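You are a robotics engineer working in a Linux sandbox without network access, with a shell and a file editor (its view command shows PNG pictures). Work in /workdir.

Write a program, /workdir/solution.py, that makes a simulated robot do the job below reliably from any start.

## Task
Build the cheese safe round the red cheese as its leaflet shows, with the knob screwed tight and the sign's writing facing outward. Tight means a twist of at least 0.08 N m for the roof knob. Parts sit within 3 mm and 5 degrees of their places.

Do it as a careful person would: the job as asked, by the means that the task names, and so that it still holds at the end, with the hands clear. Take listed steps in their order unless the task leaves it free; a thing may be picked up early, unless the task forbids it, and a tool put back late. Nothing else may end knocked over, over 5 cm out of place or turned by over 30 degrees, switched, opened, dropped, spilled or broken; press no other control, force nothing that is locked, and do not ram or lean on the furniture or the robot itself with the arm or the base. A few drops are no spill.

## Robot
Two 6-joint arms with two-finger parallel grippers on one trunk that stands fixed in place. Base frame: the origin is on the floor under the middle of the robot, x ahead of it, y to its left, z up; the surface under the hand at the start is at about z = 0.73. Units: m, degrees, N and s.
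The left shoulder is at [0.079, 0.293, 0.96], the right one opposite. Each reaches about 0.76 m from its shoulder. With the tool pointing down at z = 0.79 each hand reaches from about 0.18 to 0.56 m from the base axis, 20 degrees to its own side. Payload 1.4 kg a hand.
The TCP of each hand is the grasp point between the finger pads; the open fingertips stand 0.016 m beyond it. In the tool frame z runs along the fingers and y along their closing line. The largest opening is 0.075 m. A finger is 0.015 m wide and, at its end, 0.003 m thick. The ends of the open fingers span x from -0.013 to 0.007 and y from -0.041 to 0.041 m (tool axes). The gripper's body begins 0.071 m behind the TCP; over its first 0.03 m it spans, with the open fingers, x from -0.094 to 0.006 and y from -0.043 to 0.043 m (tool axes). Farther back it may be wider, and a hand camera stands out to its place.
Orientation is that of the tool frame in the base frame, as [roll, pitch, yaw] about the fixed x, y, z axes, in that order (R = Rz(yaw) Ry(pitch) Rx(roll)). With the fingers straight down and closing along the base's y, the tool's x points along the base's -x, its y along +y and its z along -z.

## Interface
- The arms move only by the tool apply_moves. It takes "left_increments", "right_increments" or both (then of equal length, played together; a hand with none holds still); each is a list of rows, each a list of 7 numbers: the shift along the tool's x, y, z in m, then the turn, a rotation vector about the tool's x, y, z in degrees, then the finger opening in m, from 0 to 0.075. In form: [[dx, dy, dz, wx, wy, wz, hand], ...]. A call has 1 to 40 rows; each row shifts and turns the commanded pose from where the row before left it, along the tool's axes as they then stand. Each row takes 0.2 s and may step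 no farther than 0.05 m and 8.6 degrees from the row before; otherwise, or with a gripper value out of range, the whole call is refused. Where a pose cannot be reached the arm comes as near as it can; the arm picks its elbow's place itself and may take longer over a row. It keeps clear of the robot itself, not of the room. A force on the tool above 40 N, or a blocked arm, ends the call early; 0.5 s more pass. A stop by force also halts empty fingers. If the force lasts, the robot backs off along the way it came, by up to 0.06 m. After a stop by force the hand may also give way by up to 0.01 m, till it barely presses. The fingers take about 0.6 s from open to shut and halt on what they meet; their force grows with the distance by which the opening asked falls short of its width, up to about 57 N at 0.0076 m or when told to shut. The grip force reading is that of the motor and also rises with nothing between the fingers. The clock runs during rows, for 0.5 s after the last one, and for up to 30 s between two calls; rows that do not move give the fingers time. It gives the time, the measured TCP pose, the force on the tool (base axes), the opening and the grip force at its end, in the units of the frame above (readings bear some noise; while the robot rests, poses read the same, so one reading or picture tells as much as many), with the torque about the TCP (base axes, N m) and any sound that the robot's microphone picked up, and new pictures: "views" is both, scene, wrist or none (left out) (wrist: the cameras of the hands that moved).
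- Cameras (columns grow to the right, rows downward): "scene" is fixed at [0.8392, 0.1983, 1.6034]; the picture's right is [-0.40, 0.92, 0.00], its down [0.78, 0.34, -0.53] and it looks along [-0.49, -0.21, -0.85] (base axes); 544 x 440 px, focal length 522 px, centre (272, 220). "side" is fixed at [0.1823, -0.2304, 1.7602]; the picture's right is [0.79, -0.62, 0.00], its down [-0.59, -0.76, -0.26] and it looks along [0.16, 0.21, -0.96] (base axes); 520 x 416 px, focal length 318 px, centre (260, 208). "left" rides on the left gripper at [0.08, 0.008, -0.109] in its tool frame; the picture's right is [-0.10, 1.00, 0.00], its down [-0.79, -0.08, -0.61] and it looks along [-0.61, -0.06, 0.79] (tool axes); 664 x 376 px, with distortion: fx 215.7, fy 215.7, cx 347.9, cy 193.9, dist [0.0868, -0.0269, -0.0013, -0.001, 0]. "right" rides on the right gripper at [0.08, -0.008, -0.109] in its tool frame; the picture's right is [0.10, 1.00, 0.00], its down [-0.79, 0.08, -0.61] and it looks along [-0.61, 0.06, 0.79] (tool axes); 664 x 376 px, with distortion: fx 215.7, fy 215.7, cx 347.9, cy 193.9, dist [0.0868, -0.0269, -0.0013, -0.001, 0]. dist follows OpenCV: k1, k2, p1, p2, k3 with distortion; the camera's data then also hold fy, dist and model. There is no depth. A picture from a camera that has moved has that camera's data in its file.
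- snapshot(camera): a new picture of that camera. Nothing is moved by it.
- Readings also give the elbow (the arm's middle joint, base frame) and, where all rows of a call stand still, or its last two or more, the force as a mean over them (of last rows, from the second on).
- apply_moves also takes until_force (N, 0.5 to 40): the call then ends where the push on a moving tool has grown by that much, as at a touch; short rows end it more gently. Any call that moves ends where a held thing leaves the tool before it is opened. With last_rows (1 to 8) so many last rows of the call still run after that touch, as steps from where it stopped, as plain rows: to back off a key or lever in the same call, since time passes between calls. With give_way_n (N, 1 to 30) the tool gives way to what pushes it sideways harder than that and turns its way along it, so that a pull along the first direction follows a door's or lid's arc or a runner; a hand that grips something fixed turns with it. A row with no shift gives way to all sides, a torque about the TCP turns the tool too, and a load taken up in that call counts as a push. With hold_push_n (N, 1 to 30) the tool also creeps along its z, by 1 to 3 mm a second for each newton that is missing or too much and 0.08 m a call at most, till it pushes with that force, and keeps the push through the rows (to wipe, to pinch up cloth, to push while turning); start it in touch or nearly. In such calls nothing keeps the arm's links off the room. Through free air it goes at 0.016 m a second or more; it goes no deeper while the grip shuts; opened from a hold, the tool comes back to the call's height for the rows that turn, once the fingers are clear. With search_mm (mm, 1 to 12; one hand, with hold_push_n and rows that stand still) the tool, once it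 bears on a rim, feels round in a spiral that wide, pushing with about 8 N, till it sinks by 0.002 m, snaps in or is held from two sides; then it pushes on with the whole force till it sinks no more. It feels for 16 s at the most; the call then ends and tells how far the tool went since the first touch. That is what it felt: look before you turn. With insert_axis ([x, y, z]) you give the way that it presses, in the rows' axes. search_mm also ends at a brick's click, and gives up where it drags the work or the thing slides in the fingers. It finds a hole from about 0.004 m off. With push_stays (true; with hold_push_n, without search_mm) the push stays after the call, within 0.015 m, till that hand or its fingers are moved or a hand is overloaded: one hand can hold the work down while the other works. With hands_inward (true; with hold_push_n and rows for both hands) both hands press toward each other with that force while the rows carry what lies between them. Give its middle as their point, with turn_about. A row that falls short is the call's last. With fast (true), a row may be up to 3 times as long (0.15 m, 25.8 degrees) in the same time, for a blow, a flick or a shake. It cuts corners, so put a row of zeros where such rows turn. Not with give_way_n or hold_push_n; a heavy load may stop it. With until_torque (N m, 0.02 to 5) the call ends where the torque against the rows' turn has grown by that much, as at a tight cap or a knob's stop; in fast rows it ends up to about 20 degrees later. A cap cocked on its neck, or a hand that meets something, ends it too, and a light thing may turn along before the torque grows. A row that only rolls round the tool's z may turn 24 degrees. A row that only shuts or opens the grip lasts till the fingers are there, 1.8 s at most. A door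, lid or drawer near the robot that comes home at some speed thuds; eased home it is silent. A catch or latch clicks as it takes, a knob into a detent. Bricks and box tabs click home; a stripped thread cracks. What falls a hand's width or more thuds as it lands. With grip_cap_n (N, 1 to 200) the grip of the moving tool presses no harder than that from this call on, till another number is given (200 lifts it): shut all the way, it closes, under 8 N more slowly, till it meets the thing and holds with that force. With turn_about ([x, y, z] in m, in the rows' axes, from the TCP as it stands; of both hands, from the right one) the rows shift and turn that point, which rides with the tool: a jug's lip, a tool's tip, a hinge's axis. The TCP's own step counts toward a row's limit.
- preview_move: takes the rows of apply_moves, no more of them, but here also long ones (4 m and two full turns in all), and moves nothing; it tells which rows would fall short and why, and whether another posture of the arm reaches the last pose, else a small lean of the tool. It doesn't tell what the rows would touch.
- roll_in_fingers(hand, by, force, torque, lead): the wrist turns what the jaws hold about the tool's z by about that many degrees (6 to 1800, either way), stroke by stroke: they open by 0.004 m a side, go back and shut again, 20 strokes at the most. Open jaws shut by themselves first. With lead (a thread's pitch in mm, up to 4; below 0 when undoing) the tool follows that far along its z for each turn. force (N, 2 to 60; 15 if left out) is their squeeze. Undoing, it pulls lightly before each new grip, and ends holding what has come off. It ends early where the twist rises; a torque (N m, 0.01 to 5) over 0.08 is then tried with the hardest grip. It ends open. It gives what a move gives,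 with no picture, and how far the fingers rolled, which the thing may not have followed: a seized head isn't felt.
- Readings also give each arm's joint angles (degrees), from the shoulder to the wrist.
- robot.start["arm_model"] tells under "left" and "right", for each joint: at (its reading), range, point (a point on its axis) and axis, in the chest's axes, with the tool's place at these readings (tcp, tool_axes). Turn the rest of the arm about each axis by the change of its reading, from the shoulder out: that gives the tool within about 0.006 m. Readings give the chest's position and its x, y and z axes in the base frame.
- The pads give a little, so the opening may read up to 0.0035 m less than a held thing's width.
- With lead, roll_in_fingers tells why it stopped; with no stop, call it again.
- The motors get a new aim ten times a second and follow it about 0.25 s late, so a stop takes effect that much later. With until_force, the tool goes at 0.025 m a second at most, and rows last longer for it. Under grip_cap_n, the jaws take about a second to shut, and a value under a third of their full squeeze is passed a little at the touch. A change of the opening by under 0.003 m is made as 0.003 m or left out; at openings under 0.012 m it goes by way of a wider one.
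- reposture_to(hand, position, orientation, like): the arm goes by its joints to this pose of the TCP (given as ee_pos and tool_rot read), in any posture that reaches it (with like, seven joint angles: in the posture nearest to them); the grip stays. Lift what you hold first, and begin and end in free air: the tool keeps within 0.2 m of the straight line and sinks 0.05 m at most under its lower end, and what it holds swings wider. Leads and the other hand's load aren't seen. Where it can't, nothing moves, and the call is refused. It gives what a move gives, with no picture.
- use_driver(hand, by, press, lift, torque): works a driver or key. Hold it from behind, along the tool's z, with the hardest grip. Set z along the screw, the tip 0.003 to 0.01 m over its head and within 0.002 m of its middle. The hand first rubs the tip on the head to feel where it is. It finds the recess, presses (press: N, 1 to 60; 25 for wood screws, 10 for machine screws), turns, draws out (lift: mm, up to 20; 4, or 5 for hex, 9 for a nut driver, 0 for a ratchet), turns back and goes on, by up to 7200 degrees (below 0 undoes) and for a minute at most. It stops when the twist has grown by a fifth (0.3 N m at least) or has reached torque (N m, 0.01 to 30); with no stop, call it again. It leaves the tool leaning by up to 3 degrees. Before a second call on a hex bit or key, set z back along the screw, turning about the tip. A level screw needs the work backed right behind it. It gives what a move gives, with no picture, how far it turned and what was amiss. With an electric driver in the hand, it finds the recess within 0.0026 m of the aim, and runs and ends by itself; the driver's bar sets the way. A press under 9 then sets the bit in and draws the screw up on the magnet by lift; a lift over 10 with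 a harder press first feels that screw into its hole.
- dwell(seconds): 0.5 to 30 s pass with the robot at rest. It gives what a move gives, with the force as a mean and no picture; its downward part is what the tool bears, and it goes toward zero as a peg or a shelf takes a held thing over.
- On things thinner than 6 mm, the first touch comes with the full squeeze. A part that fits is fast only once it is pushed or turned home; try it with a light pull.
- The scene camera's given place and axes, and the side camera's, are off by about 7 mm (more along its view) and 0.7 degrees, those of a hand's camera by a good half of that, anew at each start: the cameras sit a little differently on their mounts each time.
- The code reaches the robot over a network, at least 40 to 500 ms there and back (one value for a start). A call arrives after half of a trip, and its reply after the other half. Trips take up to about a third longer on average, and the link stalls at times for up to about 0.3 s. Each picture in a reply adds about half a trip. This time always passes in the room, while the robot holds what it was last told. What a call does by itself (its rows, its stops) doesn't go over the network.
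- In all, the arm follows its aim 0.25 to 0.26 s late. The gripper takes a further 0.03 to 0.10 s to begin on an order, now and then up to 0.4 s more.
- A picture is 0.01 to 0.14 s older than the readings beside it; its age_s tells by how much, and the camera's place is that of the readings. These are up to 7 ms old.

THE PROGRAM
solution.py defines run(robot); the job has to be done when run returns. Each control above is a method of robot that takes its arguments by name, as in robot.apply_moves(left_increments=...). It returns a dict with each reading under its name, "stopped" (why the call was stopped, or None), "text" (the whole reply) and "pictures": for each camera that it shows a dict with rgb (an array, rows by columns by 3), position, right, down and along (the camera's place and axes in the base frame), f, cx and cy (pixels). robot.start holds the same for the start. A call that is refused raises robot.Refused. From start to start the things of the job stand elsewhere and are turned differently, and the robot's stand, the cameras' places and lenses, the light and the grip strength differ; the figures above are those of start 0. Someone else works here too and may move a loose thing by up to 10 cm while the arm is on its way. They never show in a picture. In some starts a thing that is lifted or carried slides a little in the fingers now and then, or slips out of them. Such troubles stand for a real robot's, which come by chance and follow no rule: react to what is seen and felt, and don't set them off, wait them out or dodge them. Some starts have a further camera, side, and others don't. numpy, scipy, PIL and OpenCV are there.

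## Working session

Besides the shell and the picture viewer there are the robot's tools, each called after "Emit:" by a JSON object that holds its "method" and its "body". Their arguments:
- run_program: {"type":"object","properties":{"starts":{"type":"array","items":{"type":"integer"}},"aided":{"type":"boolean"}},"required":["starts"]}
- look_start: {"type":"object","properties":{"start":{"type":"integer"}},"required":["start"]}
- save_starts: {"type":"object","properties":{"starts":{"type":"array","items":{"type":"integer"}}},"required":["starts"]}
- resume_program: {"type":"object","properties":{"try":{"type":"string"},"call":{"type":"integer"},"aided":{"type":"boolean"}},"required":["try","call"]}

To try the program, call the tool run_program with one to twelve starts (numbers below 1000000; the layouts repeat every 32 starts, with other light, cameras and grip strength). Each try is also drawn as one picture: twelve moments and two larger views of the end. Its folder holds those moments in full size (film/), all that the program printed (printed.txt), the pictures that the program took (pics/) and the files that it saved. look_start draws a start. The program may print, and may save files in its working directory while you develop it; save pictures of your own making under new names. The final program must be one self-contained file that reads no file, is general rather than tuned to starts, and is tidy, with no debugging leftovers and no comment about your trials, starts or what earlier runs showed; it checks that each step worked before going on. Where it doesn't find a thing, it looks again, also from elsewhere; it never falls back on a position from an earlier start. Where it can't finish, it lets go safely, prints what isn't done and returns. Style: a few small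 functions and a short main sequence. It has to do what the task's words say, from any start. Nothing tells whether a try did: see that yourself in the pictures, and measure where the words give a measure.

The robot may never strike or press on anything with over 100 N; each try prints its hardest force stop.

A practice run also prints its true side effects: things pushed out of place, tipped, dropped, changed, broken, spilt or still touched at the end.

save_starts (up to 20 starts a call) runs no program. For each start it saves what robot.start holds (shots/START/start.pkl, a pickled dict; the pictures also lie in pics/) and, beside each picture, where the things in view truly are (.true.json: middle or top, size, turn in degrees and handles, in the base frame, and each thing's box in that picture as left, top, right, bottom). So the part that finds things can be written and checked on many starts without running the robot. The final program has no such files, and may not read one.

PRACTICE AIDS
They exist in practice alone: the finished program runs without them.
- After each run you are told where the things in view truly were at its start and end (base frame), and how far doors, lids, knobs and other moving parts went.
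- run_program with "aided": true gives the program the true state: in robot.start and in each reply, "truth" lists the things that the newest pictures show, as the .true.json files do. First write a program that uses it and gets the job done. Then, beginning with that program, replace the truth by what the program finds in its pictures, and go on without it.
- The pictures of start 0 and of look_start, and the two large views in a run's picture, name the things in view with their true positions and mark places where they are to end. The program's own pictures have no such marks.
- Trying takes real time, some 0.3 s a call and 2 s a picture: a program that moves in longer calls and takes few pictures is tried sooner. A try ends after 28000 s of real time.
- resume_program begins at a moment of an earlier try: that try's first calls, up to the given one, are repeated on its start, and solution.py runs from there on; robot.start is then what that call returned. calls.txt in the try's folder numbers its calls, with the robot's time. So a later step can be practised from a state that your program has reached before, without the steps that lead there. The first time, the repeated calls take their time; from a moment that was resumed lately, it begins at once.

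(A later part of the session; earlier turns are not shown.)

Emit:
{"method": "run_program", "body": {"starts": [32,33,35,36,42,54,58,60], "aided": true}}

```text
start 32: the program ran to its end; ended at 1647 s after 714 calls; force stops 0; side effects: none; picture: runs/027_start32/film.png
truly, at the start (base frame, m): corner post middle [0.555, 0.285, 0.802], turned -90.0 degrees; corner post middle [0.555, 0.227, 0.802], turned 0.0 degrees; corner post middle [0.555, 0.169, 0.802], turned -90.0 degrees; corner post middle [0.555, 0.111, 0.802], turned -180.0 degrees; fly screen middle [0.315, 0.23, 0.79], turned -90.0 degrees; fly screen middle [0.361, 0.23, 0.79], turned -90.0 degrees; fly screen middle [0.407, 0.23, 0.79], turned -90.0 degrees; fly screen middle [0.453, 0.23, 0.79], turned -90.0 degrees; cheese dish middle [0.34, -0.175, 0.75], turned -90.0 degrees; waxed cheese truckle middle [0.341, -0.38, 0.751], turned -114.0 degrees; cheese safe roof middle [0.515, -0.24, 0.763], turned -90.0 degrees; slate sign middle [0.31, 0.095, 0.765], turned -90.0 degrees; roof knob middle [0.285, -0.022, 0.755], turned 103.0 degrees; green work board middle [0.44, -0.01, 0.745], turned -90.0 degrees; cheese safe base middle [0.475, -0.022, 0.754], turned -90.0 degrees; cheese safe leaflet middle [0.725, 0.049, 0.863], turned -91.0 degrees
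truly, at the end (base frame, m): corner post middle [0.392, 0.076, 0.808], turned -90.0 degrees; corner post middle [0.392, -0.048, 0.808], turned 0.0 degrees; corner post middle [0.516, 0.075, 0.808], turned -180.0 degrees; corner post middle [0.516, -0.049, 0.808], turned 90.0 degrees; fly screen middle [0.392, 0.014, 0.811], turned -91.0 degrees; fly screen middle [0.455, 0.075, 0.811], turned -1.0 degrees; fly screen middle [0.453, -0.049, 0.811], turned -1.0 degrees; fly screen middle [0.516, 0.013, 0.811], turned -91.0 degrees; cheese dish middle [0.455, 0.012, 0.774], turned -92.0 degrees; waxed cheese truckle middle [0.454, 0.011, 0.789], turned 65.0 degrees; cheese safe roof middle [0.454, 0.013, 0.871], turned -91.0 degrees; slate sign middle [0.365, 0.013, 0.771], turned -90.0 degrees; roof knob middle [0.454, 0.013, 0.886], turned 75.0 degrees; green work board middle [0.44, -0.01, 0.745], turned -90.0 degrees; cheese safe base middle [0.444, 0.013, 0.754], turned -90.0 degrees; cheese safe leaflet middle [0.725, 0.049, 0.863], turned -91.0 degrees
Trouble: the cheese is not seated.
Trouble: no clear way for the left arm.
Trouble: the sign is not seated.

start 33: the program ran to its end; ended at 1543 s after 772 calls; force stops 0; side effects: none; picture: runs/027_start33/film.png
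truly, at the start (base frame, m): corner post middle [0.605, 0.285, 0.802], turned -90.0 degrees; corner post middle [0.605, 0.227, 0.802], turned 0.0 degrees; corner post middle [0.605, 0.169, 0.802], turned -90.0 degrees; corner post middle [0.605, 0.111, 0.802], turned -180.0 degrees; fly screen middle [0.365, 0.23, 0.79], turned -90.0 degrees; fly screen middle [0.411, 0.23, 0.79], turned -90.0 degrees; fly screen middle [0.457, 0.23, 0.79], turned -90.0 degrees; fly screen middle [0.503, 0.23, 0.79], turned -90.0 degrees; cheese dish middle [0.392, -0.197, 0.75], turned 30.0 degrees; waxed cheese truckle middle [0.369, -0.301, 0.761], turned 21.0 degrees; cheese safe roof middle [0.565, -0.24, 0.763], turned -90.0 degrees; slate sign middle [0.36, 0.095, 0.765], turned -90.0 degrees; roof knob middle [0.409, 0.143, 0.755], turned 79.0 degrees; green work board middle [0.49, -0.01, 0.745], turned -90.0 degrees; cheese safe base middle [0.525, -0.022, 0.754], turned -90.0 degrees
truly, at the end (base frame, m): corner post middle [0.417, 0.107, 0.808], turned -91.0 degrees; corner post middle [0.414, -0.017, 0.808], turned -1.0 degrees; corner post middle [0.541, 0.104, 0.808], turned 179.0 degrees; corner post middle [0.538, -0.02, 0.808], turned 89.0 degrees; fly screen middle [0.415, 0.046, 0.811], turned -92.0 degrees; fly screen middle [0.48, 0.106, 0.811], turned -2.0 degrees; fly screen middle [0.475, -0.018, 0.811], turned -2.0 degrees; fly screen middle [0.54, 0.042, 0.811], turned -92.0 degrees; cheese dish middle [0.478, 0.043, 0.774], turned 31.0 degrees; waxed cheese truckle middle [0.479, 0.043, 0.789], turned 21.0 degrees; cheese safe roof middle [0.477, 0.044, 0.871], turned -92.0 degrees; slate sign middle [0.389, 0.045, 0.771], turned -91.0 degrees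; roof knob middle [0.477, 0.044, 0.886], turned -129.0 degrees; cheese safe base middle [0.467, 0.044, 0.754], turned -91.0 degrees; green work board middle [0.49, -0.01, 0.745], turned -90.0 degrees; cheese safe leaflet middle [0.785, -0.062, 0.863], turned -91.0 degrees
Trouble: the knob is not seated.

start 35: the program ran to its end; ended at 177 s after 95 calls; force stops 0; side effects: none; picture: runs/027_start35/film.png
truly, at the start (base frame, m): corner post middle [0.605, 0.235, 0.802], turned -90.0 degrees; corner post middle [0.605, 0.177, 0.802], turned 0.0 degrees; corner post middle [0.605, 0.119, 0.802], turned -90.0 degrees; corner post middle [0.605, 0.061, 0.802], turned -180.0 degrees; fly screen middle [0.365, 0.18, 0.79], turned -90.0 degrees; fly screen middle [0.411, 0.18, 0.79], turned -90.0 degrees; fly screen middle [0.457, 0.18, 0.79], turned -90.0 degrees; fly screen middle [0.503, 0.18, 0.79], turned -90.0 degrees; cheese dish middle [0.39, -0.225, 0.75], turned -90.0 degrees; waxed cheese truckle middle [0.394, -0.383, 0.761], turned 86.0 degrees; cheese safe roof middle [0.565, -0.29, 0.763], turned -90.0 degrees; slate sign middle [0.36, 0.045, 0.765], turned -90.0 degrees; roof knob middle [0.33, -0.016, 0.755], turned 119.0 degrees; cheese safe base middle [0.524, -0.072, 0.754], turned -90.0 degrees; green work board middle [0.49, -0.06, 0.745], turned -90.0 degrees
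truly, at the end (base frame, m): corner post middle [0.605, 0.235, 0.802], turned -90.0 degrees; corner post middle [0.605, 0.177, 0.802], turned 0.0 degrees; corner post middle [0.605, 0.119, 0.802], turned -90.0 degrees; corner post middle [0.605, 0.061, 0.802], turned -180.0 degrees; fly screen middle [0.365, 0.18, 0.79], turned -90.0 degrees; fly screen middle [0.411, 0.18, 0.79], turned -90.0 degrees; fly screen middle [0.457, 0.18, 0.79], turned -90.0 degrees; fly screen middle [0.503, 0.18, 0.79], turned -90.0 degrees; cheese dish middle [0.535, -0.073, 0.774], turned -93.0 degrees; waxed cheese truckle middle [0.394, -0.383, 0.761], turned 86.0 degrees; cheese safe roof middle [0.565, -0.29, 0.763], turned -90.0 degrees; slate sign middle [0.36, 0.045, 0.765], turned -90.0 degrees; roof knob middle [0.33, -0.016, 0.755], turned 119.0 degrees; green work board middle [0.49, -0.06, 0.745], turned -90.0 degrees; cheese safe base middle [0.525, -0.072, 0.754], turned -90.0 degrees
Trouble: the cheese is not where it was.
Trouble: the cheese is not where it was.
Trouble: the cheese is not where it was.
Trouble: the cheese is not where it was.
Trouble: the cheese is not where it was.

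start 36: the program ran to its end; ended at 1222 s after 648 calls; force stops 0; side effects: none; picture: runs/027_start36/film.png
truly, at the start (base frame, m): corner post middle [0.605, 0.285, 0.802], turned -90.0 degrees; corner post middle [0.605, 0.227, 0.802], turned 0.0 degrees; corner post middle [0.605, 0.169, 0.802], turned -90.0 degrees; corner post middle [0.605, 0.111, 0.802], turned -180.0 degrees; fly screen middle [0.365, 0.23, 0.79], turned -90.0 degrees; fly screen middle [0.411, 0.23, 0.79], turned -90.0 degrees; fly screen middle [0.457, 0.23, 0.79], turned -90.0 degrees; fly screen middle [0.503, 0.23, 0.79], turned -90.0 degrees; cheese dish middle [0.39, -0.175, 0.75], turned -90.0 degrees; waxed cheese truckle middle [0.406, -0.366, 0.755], turned 163.0 degrees; cheese safe roof middle [0.565, -0.24, 0.763], turned -90.0 degrees; slate sign middle [0.36, 0.095, 0.765], turned -90.0 degrees; roof knob middle [0.366, 0.027, 0.755], turned 142.0 degrees; green work board middle [0.49, -0.01, 0.745], turned -90.0 degrees; cheese safe base middle [0.524, -0.022, 0.754], turned -90.0 degrees
truly, at the end (base frame, m): corner post middle [0.416, 0.105, 0.808], turned -90.0 degrees; corner post middle [0.414, -0.019, 0.808], turned 0.0 degrees; corner post middle [0.54, 0.104, 0.808], turned 180.0 degrees; corner post middle [0.538, -0.02, 0.808], turned 90.0 degrees; fly screen middle [0.415, 0.044, 0.811], turned -91.0 degrees; fly screen middle [0.478, 0.105, 0.811], turned -1.0 degrees; fly screen middle [0.476, -0.019, 0.811], turned -1.0 degrees; fly screen middle [0.539, 0.042, 0.811], turned -91.0 degrees; cheese dish middle [0.478, 0.042, 0.774], turned -82.0 degrees; waxed cheese truckle middle [0.477, 0.041, 0.789], turned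 163.0 degrees; cheese safe roof middle [0.477, 0.043, 0.871], turned -91.0 degrees; slate sign middle [0.389, 0.042, 0.771], turned -90.0 degrees; roof knob middle [0.477, 0.043, 0.886], turned -161.0 degrees; cheese safe base middle [0.467, 0.043, 0.754], turned -90.0 degrees; green work board middle [0.49, -0.01, 0.745], turned -90.0 degrees
Trouble: the dish is not where it was.

start 42: the program ran to its end; ended at 579 s after 276 calls; force stops 0; side effects: none; picture: runs/027_start42/film.png
truly, at the start (base frame, m): corner post middle [0.605, 0.335, 0.802], turned -90.0 degrees; corner post middle [0.605, 0.277, 0.802], turned 0.0 degrees; corner post middle [0.605, 0.219, 0.802], turned -90.0 degrees; corner post middle [0.605, 0.161, 0.802], turned -180.0 degrees; fly screen middle [0.365, 0.28, 0.79], turned -90.0 degrees; fly screen middle [0.411, 0.28, 0.79], turned -90.0 degrees; fly screen middle [0.457, 0.28, 0.79], turned -90.0 degrees; fly screen middle [0.503, 0.28, 0.79], turned -90.0 degrees; cheese dish middle [0.417, -0.124, 0.75], turned -147.0 degrees; waxed cheese truckle middle [0.382, -0.283, 0.761], turned 2.0 degrees; cheese safe roof middle [0.565, -0.19, 0.763], turned -90.0 degrees; slate sign middle [0.36, 0.145, 0.765], turned -90.0 degrees; roof knob middle [0.365, 0.06, 0.755], turned -74.0 degrees; cheese safe base middle [0.524, 0.028, 0.754], turned -90.0 degrees; green work board middle [0.49, 0.04, 0.745], turned -90.0 degrees
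truly, at the end (base frame, m): corner post middle [0.421, 0.149, 0.808], turned -90.0 degrees; corner post middle [0.42, 0.026, 0.808], turned 0.0 degrees; corner post middle [0.545, 0.149, 0.808], turned -180.0 degrees; corner post middle [0.544, 0.024, 0.808], turned 90.0 degrees; fly screen middle [0.365, 0.28, 0.79], turned -90.0 degrees; fly screen middle [0.411, 0.28, 0.79], turned -90.0 degrees; fly screen middle [0.457, 0.28, 0.79], turned -90.0 degrees; fly screen middle [0.503, 0.28, 0.79], turned -90.0 degrees; cheese dish middle [0.483, 0.087, 0.774], turned -151.0 degrees; waxed cheese truckle middle [0.484, 0.085, 0.789], turned 3.0 degrees; cheese safe roof middle [0.565, -0.19, 0.763], turned -90.0 degrees; slate sign middle [0.36, 0.145, 0.765], turned -90.0 degrees; roof knob middle [0.365, -0.132, 0.755], turned -79.0 degrees; cheese safe base middle [0.472, 0.087, 0.754], turned -90.0 degrees; green work board middle [0.49, 0.04, 0.745], turned -90.0 degrees
Trouble: the knob is not where it was.
Trouble: no way to hold the screen.
Trouble: no way to hold the screen.
Trouble: no way to hold the screen.
Trouble: no way to hold the screen.
Trouble: no way to hold the screen.

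start 54: the program ran to its end; ended at 1419 s after 622 calls; force stops 0; side effects: none; picture: runs/027_start54/film.png
truly, at the start (base frame, m): corner post middle [0.555, 0.235, 0.802], turned -90.0 degrees; corner post middle [0.555, 0.177, 0.802], turned 0.0 degrees; corner post middle [0.555, 0.119, 0.802], turned -90.0 degrees; corner post middle [0.555, 0.061, 0.802], turned 180.0 degrees; fly screen middle [0.315, 0.18, 0.79], turned -90.0 degrees; fly screen middle [0.361, 0.18, 0.79], turned -90.0 degrees; fly screen middle [0.407, 0.18, 0.79], turned -90.0 degrees; fly screen middle [0.453, 0.18, 0.79], turned -90.0 degrees; cheese dish middle [0.326, -0.245, 0.75], turned 87.0 degrees; waxed cheese truckle middle [0.382, -0.422, 0.751], turned -32.0 degrees; cheese safe roof middle [0.515, -0.29, 0.763], turned -90.0 degrees; slate sign middle [0.31, 0.045, 0.765], turned -90.0 degrees; roof knob middle [0.279, -0.019, 0.755], turned 20.0 degrees; cheese safe base middle [0.474, -0.072, 0.754], turned -90.0 degrees; green work board middle [0.44, -0.06, 0.745], turned -90.0 degrees
truly, at the end (base frame, m): corner post middle [0.388, 0.031, 0.808], turned -90.0 degrees; corner post middle [0.387, -0.093, 0.808], turned 0.0 degrees; corner post middle [0.512, 0.03, 0.808], turned -180.0 degrees; corner post middle [0.511, -0.094, 0.808], turned 90.0 degrees; fly screen middle [0.387, -0.03, 0.811], turned -91.0 degrees; fly screen middle [0.45, 0.031, 0.811], turned -1.0 degrees; fly screen middle [0.448, -0.094, 0.811], turned -1.0 degrees; fly screen middle [0.511, -0.033, 0.811], turned -91.0 degrees; cheese dish middle [0.45, -0.032, 0.774], turned 80.0 degrees; waxed cheese truckle middle [0.451, -0.034, 0.789], turned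 -34.0 degrees; cheese safe roof middle [0.449, -0.032, 0.871], turned -91.0 degrees; slate sign middle [0.36, -0.031, 0.771], turned -91.0 degrees; roof knob middle [0.449, -0.032, 0.886], turned -36.0 degrees; cheese safe base middle [0.439, -0.032, 0.754], turned -90.0 degrees; green work board middle [0.44, -0.06, 0.745], turned -90.0 degrees
Trouble: the dish is not where it was.

start 58: the program ran to its end; ended at 1598 s after 704 calls; force stops 0; side effects: none; picture: runs/027_start58/film.png
truly, at the start (base frame, m): corner post middle [0.605, 0.285, 0.802], turned -90.0 degrees; corner post middle [0.605, 0.227, 0.802], turned 0.0 degrees; corner post middle [0.605, 0.169, 0.802], turned -90.0 degrees; corner post middle [0.605, 0.111, 0.802], turned -180.0 degrees; fly screen middle [0.365, 0.23, 0.79], turned -90.0 degrees; fly screen middle [0.411, 0.23, 0.79], turned -90.0 degrees; fly screen middle [0.457, 0.23, 0.79], turned -90.0 degrees; fly screen middle [0.503, 0.23, 0.79], turned -90.0 degrees; cheese dish middle [0.403, -0.191, 0.75], turned 155.0 degrees; waxed cheese truckle middle [0.423, -0.317, 0.761], turned 89.0 degrees; cheese safe roof middle [0.565, -0.24, 0.763], turned -90.0 degrees; slate sign middle [0.36, 0.095, 0.765], turned -90.0 degrees; roof knob middle [0.542, 0.143, 0.755], turned -63.0 degrees; green work board middle [0.49, -0.01, 0.745], turned -90.0 degrees; cheese safe base middle [0.525, -0.022, 0.754], turned -90.0 degrees
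truly, at the end (base frame, m): corner post middle [0.415, 0.111, 0.808], turned -91.0 degrees; corner post middle [0.412, -0.013, 0.808], turned -1.0 degrees; corner post middle [0.539, 0.108, 0.808], turned 179.0 degrees; corner post middle [0.536, -0.016, 0.808], turned 89.0 degrees; fly screen middle [0.413, 0.05, 0.811], turned -92.0 degrees; fly screen middle [0.478, 0.109, 0.811], turned -2.0 degrees; fly screen middle [0.473, -0.015, 0.811], turned -2.0 degrees; fly screen middle [0.537, 0.045, 0.811], turned -92.0 degrees; cheese dish middle [0.476, 0.046, 0.774], turned 155.0 degrees; waxed cheese truckle middle [0.476, 0.045, 0.789], turned 90.0 degrees; cheese safe roof middle [0.475, 0.047, 0.871], turned -92.0 degrees; slate sign middle [0.387, 0.049, 0.771], turned -91.0 degrees; roof knob middle [0.475, 0.047, 0.886], turned 145.0 degrees; cheese safe base middle [0.465, 0.048, 0.754], turned -91.0 degrees; green work board middle [0.49, -0.01, 0.745], turned -90.0 degrees

start 60: the program ran to its end; ended at 1314 s after 630 calls; force stops 0; side effects: none; picture: runs/027_start60/film.png
truly, at the start (base frame, m): corner post middle [0.505, 0.185, 0.802], turned -90.0 degrees; corner post middle [0.505, 0.127, 0.802], turned 0.0 degrees; corner post middle [0.505, 0.069, 0.802], turned -90.0 degrees; corner post middle [0.505, 0.011, 0.802], turned -180.0 degrees; fly screen middle [0.265, 0.13, 0.79], turned -90.0 degrees; fly screen middle [0.311, 0.13, 0.79], turned -90.0 degrees; fly screen middle [0.357, 0.13, 0.79], turned -90.0 degrees; fly screen middle [0.403, 0.13, 0.79], turned -90.0 degrees; cheese dish middle [0.29, -0.275, 0.75], turned -90.0 degrees; waxed cheese truckle middle [0.306, -0.469, 0.751], turned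 -1.0 degrees; cheese safe roof middle [0.465, -0.34, 0.763], turned -90.0 degrees; slate sign middle [0.26, -0.005, 0.765], turned -90.0 degrees; roof knob middle [0.246, -0.192, 0.755], turned 78.0 degrees; green work board middle [0.39, -0.11, 0.745], turned -90.0 degrees; cheese safe base middle [0.425, -0.122, 0.754], turned -90.0 degrees
truly, at the end (base frame, m): corner post middle [0.374, -0.059, 0.808], turned -90.0 degrees; corner post middle [0.373, -0.184, 0.808], turned 0.0 degrees; corner post middle [0.498, -0.06, 0.808], turned -180.0 degrees; corner post middle [0.497, -0.184, 0.808], turned 90.0 degrees; fly screen middle [0.373, -0.121, 0.811], turned -91.0 degrees; fly screen middle [0.436, -0.06, 0.811], turned -1.0 degrees; fly screen middle [0.434, -0.184, 0.811], turned 179.0 degrees; fly screen middle [0.497, -0.123, 0.811], turned -91.0 degrees; cheese dish middle [0.434, -0.121, 0.774], turned -94.0 degrees; waxed cheese truckle middle [0.435, -0.122, 0.789], turned 0.0 degrees; cheese safe roof middle [0.435, -0.122, 0.871], turned -91.0 degrees; slate sign middle [0.347, -0.121, 0.771], turned -90.0 degrees; roof knob middle [0.435, -0.122, 0.886], turned 107.0 degrees; green work board middle [0.39, -0.11, 0.745], turned -90.0 degrees; cheese safe base middle [0.425, -0.122, 0.754], turned -90.0 degrees
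Trouble: the cheese is not seated.
```

```bash
cd /workdir; ls; wc -l src/*.py; ls runs 2>/dev/null | tail -20
```

```text
G.json
H.json
X.pkl
__pycache__
ba.py
ba_frames.pkl
ba_poses.pkl
baf.py
body.py
body2.py
build.sh
d1.txt
d2.txt
dr.sh
dry.py
dry_patch.py
e1.py
e2.py
e3.py
e4.py
e5.py
e6.py
e7.py
ed.py
geo.py
hl.sh
kin.py
lg.sh
lib.py
mont.py
o.py
pics
plot.py
pv.py
reach.py
res.sh
runs
shape.py
shots
sm.sh
solution.py
src
src_old
src_v4
src_v5
start0
t1.py
t10.py
t11.py
t12.py
t13.py
t14.py
t15.py
t16.py
t17.py
t18.py
t19.py
t2.py
t20.py
t21.py
t22.py
t3.py
t4.py
t5.py
t6.py
t7.py
t8.py
t9.py
tr.py
v
vis.py
x1.py
  186 src/a_geom.py
   67 src/b_kit.py
  163 src/c_vision.py
  231 src/d_arm.py
  115 src/dev.py
  233 src/e_bench.py
  255 src/f_hands.py
  201 src/g_steps.py
   31 src/h_main.py
 1482 total
023_start16
023_start24
023_start31
024_start13
024_start16
024_start24
024_start31
025_start13
026_start16
026_start21
026_start24
026_start5
027_start32
027_start33
027_start35
027_start36
027_start42
027_start54
027_start58
027_start60
```

```bash
cd /workdir; cat sm.sh hl.sh res.sh build.sh dr.sh; cat src/a_geom.py src/b_kit.py
```

```text
#!/bin/bash
# sm.sh run : one line per step
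d=$(ls -d /workdir/runs/$1 /workdir/runs/$1* 2>/dev/null | head -1)
python3 - $d <<'P'
import sys,re
out='';hops=0
def r(s): return re.sub(r' +',' ',re.sub(r'(\.\d)\d+',r'\1',s)).replace('true-believed','tb').replace('[ ','[')
for l in open(sys.argv[1]+'/dev.log'):
    m=re.match(r'\[(\d+)\] (.*)',l)
    if not m: continue
    c,t=m[1],m[2].strip()
    if t.startswith('hop '): hops+=1; continue
    if hops and t.startswith(('pressed','settled','trouble','=====')): out+=' h%d'%hops; hops=0
    if t.startswith('rim '): out+=' R'+t[4:]; continue
    if t.startswith('tried '): out+=' '+'%.0f'%float(t.split()[1]); continue
    if t.startswith('twist '): out+=' %.0f'%(100*float(t.split()[1])); continue
    if t.startswith('====='): out+='\n%s@%s'%(t[6:].split(' call')[0],c)
    elif t.startswith('pressed'): out+=' p%s'%r(t).split('[')[1].split()[2]
    elif t.startswith('settled'):
        v=r(t); g=v.split('[')[1].split(']')[0].split(); out+=' s%s(%s)'%(v.split()[2],' '.join(g[:3]))+(' tb'+v.split('tb ')[1].split(' yaw')[0]+'t'+v.split()[-1] if 'tb ' in v else '')
    elif t.startswith('trouble'): out+=' !!@%s %s;'%(c,t[8:60])
    elif t.startswith('stroke stop'): out+=' STOP'+r(t)[11:45]
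    elif t.startswith('stroke knob'): out+=' k'+r(t).split('[')[1].split(']')[0].split()[2]
    elif t.startswith('stroke'): out+=' '+r(t).split('[')[2].split(']')[0].split()[-1].replace('0.','.')
    elif t.startswith('travel') and 'spare 0.0' not in t: out+=' T'+t.split()[3]
    elif t.startswith('follow') and abs(float(r(t).split('[')[1].split()[2]))>2.5: out+=' F%s:%s'%(t.split()[1],r(t).split('[')[1].split()[2])
print(out[1:])
P
#!/bin/bash
# hl.sh run [extra pattern] : highlights
d=$(ls -d /workdir/runs/$1 /workdir/runs/$1* 2>/dev/null | head -1)
grep -h "=====\|hop\|pressed\|settled\|!!\|moved\|base \[\|seated\|\] grip \|Failed\|Error\|search \|trouble${2:+\\|$2}" $d/dev.log | sed 's/ sd \[[^]]*\]//; s/  */ /g; s/\(\.[0-9]\)[0-9]*/\1/g; s/true-believed/tb/; s/np.float64//; s/array//' | cut -c1-${W:-130}
#!/bin/bash
# res.sh run step [last step] : build for resuming; prints the call
d=$(ls -d /workdir/runs/$1 /workdir/runs/$1* 2>/dev/null | head -1); f=$d/ck_${2// /_}.pkl
echo -e "\nOPT = dict(resume='$f', first='$2', last='$3')" > /workdir/o.py
/workdir/build.sh o.py; grep "===== $2 call" $d/dev.log; basename $d
#!/bin/bash
# usage: build.sh [experiment file | final]
cd /workdir
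if [ "$1" = final ]; then cat src/[a-h]_*.py > solution.py
else cat src/[a-h]_*.py $1 src/dev.py > solution.py; fi
python3 -m py_compile solution.py && wc -l solution.py
#!/bin/bash
export OMP_NUM_THREADS=1
python3 /workdir/dry.py "$@" 2>&1 | cut -c1-200 | sed 's/[0-9]\{8,\}//; s/grip \(.\)[a-z]* \(.\)[a-z]* \[[^m]*merit /\1\2/; s/grip sweep//' | tr '\n' ' ' | sed 's/start/\nstart/g; s/  */ /g'; echo
"""Builds the cheese safe: dish, cheese, posts, screens, roof, knob and sign, in the leaflet's order.

Lengths are in mm. The board frame has its origin on the table under the middle of the base's ring,
x away from the robot and z up. The hand cameras are located by fitting the edges of a model of the
kit to their pictures, and every fit also refines a model of that arm's errors.
"""
from contextlib import suppress
from functools import lru_cache
from itertools import accumulate

import cv2
import numpy as np
from numpy.linalg import inv, norm
from scipy.ndimage import gaussian_filter1d
from scipy.spatial.transform import Rotation


class Failed(Exception):
    """A step could not be done."""


class Stopped(Failed):
    """The robot ended a move early."""


class Awkward(Failed):
    """No grip takes a part from where it lies to where it is wanted."""


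# ---------------------------------------------------------------- poses

DOWN = np.array([0, 0, -1.])


def pose(turn=np.eye(3), place=(0, 0, 0)):
    T = np.eye(4)
    T[:3, :3], T[:3, 3] = turn, place
    return T


def twist(x):
    return pose(cv2.Rodrigues(np.array(x[3:], float))[0], x[:3])


def untwist(T):
    return np.r_[T[:3, 3], Rotation.from_matrix(T[:3, :3]).as_rotvec()]


def at(x=0, y=0, z=0, yaw=0):
    return twist([x, y, z, 0, 0, np.radians(yaw)])


def aim(place, heading=0, lean=0):
    """Tool pose with the fingers leaning from straight down toward the heading."""
    return at(*place, heading) @ tipped(180 - lean)


def gap(A, B):
    """Shift and turn, in the common axes, that take pose A to pose B."""
    return np.r_[B[:3, 3] - A[:3, 3], Rotation.from_matrix(B[:3, :3] @ A[:3, :3].T).as_rotvec()]


def nudged(T, step):
    return pose(twist(step)[:3, :3] @ T[:3, :3], T[:3, 3] + step[:3])


def raised(T, height):
    return at(z=height) @ T


def tipped(angle):
    return twist([0, 0, 0, 0, np.radians(angle), 0])


def tilt(T):
    return np.degrees(np.arccos(np.clip(T[2, 2], -1, 1)))


def heading_of(tool):
    return np.degrees(np.arctan2(-tool[0, 1], tool[1, 1]))


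def apply(T, points):
    return np.asarray(points) @ T[:3, :3].T + T[:3, 3]


def cross(a, b):
    return a[..., [1, 2, 0]] * b[..., [2, 0, 1]] - a[..., [2, 0, 1]] * b[..., [1, 2, 0]]


def unit(v):
    return v / np.maximum(norm(v, axis=-1, keepdims=True), 1e-12)


def slope(f, x, steps):
    """Jacobian of f at x by forward differences."""
    here = f(x)
    return np.stack([(f(x + d) - here) / d.sum() for d in np.diag(steps)], -1)


def spread(shift, turn):
    """Six standard deviations from those of the shift (mm) and the turn (degrees)."""
    return np.r_[np.ones(3) * shift, np.ones(3) * np.radians(turn)]


def flat(shift, turn):
    """As spread, for a thing that can only slide and turn on the table."""
    return spread([shift, shift, .01], [.01, .01, turn])


# ---------------------------------------------------------------- shapes

class Solid:
    """Convex solid between two polygons. edges: 'all', the 'outline', the 'top' ones or 'none' show in pictures."""

    def __init__(self, low, high, colour, edges='all'):
        low, high = np.array(low, float), np.array(high, float)
        n = len(low)
        k = np.arange(n)
        after = (k + 1) % n
        self.corners, self.colour = np.vstack([low, high]), np.array(colour, float)
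        self.middle = self.corners.mean(0)
        self.radius = norm(self.corners - self.middle, axis=1).max()
        normals = np.vstack([np.cross(high[after] - low, high - low[after]),
                             np.cross(low, low[after]).sum(0), np.cross(high, high[after]).sum(0)])
        faces = np.vstack([(low + high + low[after] + high[after]) / 4, low.mean(0), high.mean(0)])
        self.normals = unit(normals * np.sign(((faces - self.middle) * normals).sum(1))[:, None])
        self.offsets = (self.normals * faces).sum(1)
        table = np.r_[np.c_[k + n, after + n, k, 0 * k + n + 1], np.c_[k, after, k, 0 * k + n],
                      np.c_[after, after + n, k, after]]
        self.edges, self.creased = table[:{'top': n, 'none': 0}.get(edges)], edges != 'outline'
        self.outline = np.vstack([np.linspace(a, b, int(norm(b - a) / 6) + 2) for a, b in self.corners[table[::1 + n // 8, :2]]])


def box(x0, x1, y0, y1, z0, z1, colour, edges='all'):
    outline = [(x0, y0), (x1, y0), (x1, y1), (x0, y1)]
    return Solid([(*p, z0) for p in outline], [(*p, z1) for p in outline], colour, edges)


def block(x, y, half_x, half_y, z0, z1, colour, edges='all'):
    return box(x - half_x, x + half_x, y - half_y, y + half_y, z0, z1, colour, edges)


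def drum(r0, r1, z0, z1, colour, x=0, y=0, edges='all'):
    n = 32 if r0 > 8 else 16
    a = np.arange(n) * 2 * np.pi / n
    ring = np.c_[np.cos(a), np.sin(a), 0 * a] * (1 + (np.pi / n) ** 2 / 3)
    return Solid(ring * r0 + [x, y, z0], ring * r1 + [x, y, z1], colour, edges)


def cast(scene, eye, rays):
    """First hits of rays on a list of (solids, pose): distance, index in the list, normal, colour."""
    count = len(rays)
    depth, which = np.full(count, np.inf), np.full(count, -1)
    normal, colour = np.zeros((count, 3)), np.tile(UNKNOWN, (count, 1))
    for index, (solids, T) in enumerate(scene):
        start, ways = apply(inv(T), eye), rays @ T[:3, :3]
        for solid in solids:
            to = solid.middle - start
            along = ways @ to
            i = np.flatnonzero((to @ to - along ** 2 < solid.radius ** 2) & (along - solid.radius < depth))
            if not len(i):
                continue
            rate = ways[i] @ solid.normals.T + 1e-12
            cut = (solid.offsets - solid.normals @ start) / rate
            entries = np.where(rate < 0, cut, -np.inf)
            entry = entries.max(1)
            hit = (entry > 30) & (entry < np.minimum(depth[i], np.where(rate > 0, cut, np.inf).min(1)))
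            i = i[hit]
            depth[i], which[i], colour[i] = entry[hit], index, solid.colour
            normal[i] = solid.normals[entries[hit].argmax(1)] @ T[:3, :3].T
    return depth, which, normal, colour * (.72 + .28 * np.clip(normal[:, 2:], -.5, 1)) ** 1.3


def clearance(ours, theirs, least=25):
    """Distance between two lists of (solids, pose), if it is under least; below 0 where they cut each other."""
    for scene, other in ((ours, theirs), (theirs, ours)):
        points = np.vstack([apply(T, solid.outline) for solids, T in other for solid in solids])
        low, high = points.min(0), points.max(0)
        for solids, T in scene:
            for solid in solids:
                middle, reach = apply(T, solid.middle), solid.radius + max(least, 0)
                if norm(middle - np.clip(middle, low, high)) < reach:
                    near = points[((points - middle) ** 2).sum(1) < reach ** 2] - T[:3, 3]
                    least = (near @ (T[:3, :3] @ solid.normals.T) - solid.offsets).max(1).min(initial=least)
    return least

# ---------------------------------------------------------------- the kit

GREEN, WALNUT, PINE, LIME = (92, 130, 92), (128, 85, 65), (200, 150, 90), (215, 210, 195)
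CHINA, WAX, SLATE, STEEL = (215, 213, 208), (150, 50, 44), (60, 60, 64), (170, 170, 170)
TABLE, HOLE, MESH, UNKNOWN = (200, 168, 120), (30, 20, 15), (120, 105, 85), (170., 155., 135.)
GROOVE = (100, 72, 38)

BOARD_TOP, BASE_TOP, POST_LENGTH, TENON, PITCH = 10, 34, 95, 15, 62
POST_TOP = BASE_TOP + POST_LENGTH
CORNERS = [(1, -1), (1, 1), (-1, -1), (-1, 1)]

BENCH = [box(-240, 500, -550, 700, -20, 0, TABLE, 'none'), box(-207.4, 116.8, -317.2, 341.7, 0, 10, GREEN),
         block(70.1, 220, 18, 105, 10, 27.8, PINE), block(-101, 252, 86, 65, 10, 30, PINE),
         block(-175, 117, 10, 32, 10, 22, PINE)]
BASE = [box(-101, 80, -80, 80, 10, 34, WALNUT), drum(43.5, 43.5, 34, 39, WALNUT),
        block(-89, 0, 3.2, 27, 33, 34.05, HOLE, 'top'),
        *[block(PITCH * a, PITCH * b, 7.5, 7.5, 33, 34.05, HOLE, 'top') for a, b in CORNERS]]
DISH = [drum(36.5, 38, 0, 20, CHINA), drum(33.8, 33.8, 19, 20.05, (125, 123, 120), edges='top')]
CHEESE = [drum(28, 28, 6, 36.5, WAX, edges='outline'), drum(23, 28, 0, 6, WAX, edges='none'),
          drum(28, 23, 36.5, 42, WAX, edges='top')]
POST = [box(-12, 6, -12, 6, 0, 95, PINE), box(6, 12, -12, -4.2, 0, 95, PINE), box(-12, -4.2, 6, 12, 0, 95, PINE),
        box(4.2, 12, 4.2, 12, 0, 95, PINE), drum(4, 4, 95, 101.5, PINE, -1, -1), block(0, 0, 7, 7, -15, 0, PINE),
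        box(6, 11.7, -4.2, 4.2, 0, 94, GROOVE, 'none'), box(-4.2, 4.2, 6, 11.7, 0, 94, GROOVE, 'none')]
SCREEN = [block(0, 0, 3.5, 55, 80.5, 94, LIME), block(0, 0, 3.5, 55, 0, 13.5, LIME),
          block(0, -48.2, 3.5, 6.8, 13.5, 80.5, LIME), block(0, 48.2, 3.5, 6.8, 13.5, 80.5, LIME),
          block(0, 0, .4, 42, 13, 81, MESH, 'none')]
ROOF = [block(0, 0, 80, 80, 0, 12, WALNUT), drum(2.5, 2.5, 12, 25, STEEL),
        *[drum(4.8, 4.8, 11, 12.05, HOLE, 63 * a, 63 * b, 'top') for a, b in CORNERS]]
KNOB = [drum(9, 9.5, 0, 17, PINE), drum(16, 16, 17, 26, PINE), drum(16, 12, 26, 30, PINE)]
SIGN = [block(0, 0, 2.5, 26, 0, 46, SLATE)]

# Sections of a finger in the tool frame: z, back x, front x, inner y, outer y.
FINGER = [(16, -4.2, 5.2, 0, 2.6), (9, -12.1, 5.6, 0, 4), (-9.4, -27.6, 5.1, .5, 7.3),
          (-51.9, -65.4, 6, 3.3, 23.9), (-63, -70, 7.5, 1.8, 23.7)]
PALM = [box(-94, 8, -50, 50, -101, -60, SLATE, 'none'), drum(32, 32, -230, -101, SLATE, -44, 0, 'none'),
        box(77, 100, -19, 19, -131, -108, SLATE, 'none'), box(-20, 80, -12, 12, -128, -116, SLATE, 'none')]


@lru_cache(None)
def hand_shape(opening):
    solids = list(PALM)
    for side in (-1, 1):
        cuts = [[(x, side * (opening / 2 + y), z) for x, y in ((back, inner), (front, inner), (front, outer), (back, outer))]
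                for z, back, front, inner, outer in FINGER]
        solids += [Solid(a, b, SLATE) for a, b in zip(cuts, cuts[1:])]
    return solids


class Part:
    """A thing on the bench. While held, pose follows the hand by grip; a landmark helps to locate the cameras.

    weight and squeeze are in N. rests are the ways in which it can lie, and wobble is how far (degrees) off them.
    source is the pose from which it was last taken, sunk how deep it stood in a holder there, and
    slack how far it may sit off its seat.
    """

    def __init__(self, name, solids, place=None, weight=0, squeeze=200, rests=(at(),), wobble=2, sunk=0, slack=3.5):
        self.name, self.solids, self.pose, self.weight, self.squeeze = name, solids, place, weight, squeeze
        self.rests, self.wobble, self.sunk, self.slack = rests, wobble, sunk, slack
        self.landmark, self.source, self.grip, self.width = place is not None, place, None, None
        self.corners = np.vstack([solid.corners for solid in solids])
        self.middle = (self.corners.min(0) + self.corners.max(0)) / 2

    def resting(self, turn, x, y, z):
        """Its pose, turned like this, with its middle over x, y and its lowest point at z."""
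        return at(*[x, y] - apply(turn, self.middle)[:2], z - apply(turn, self.corners)[:, 2].min()) @ turn
```

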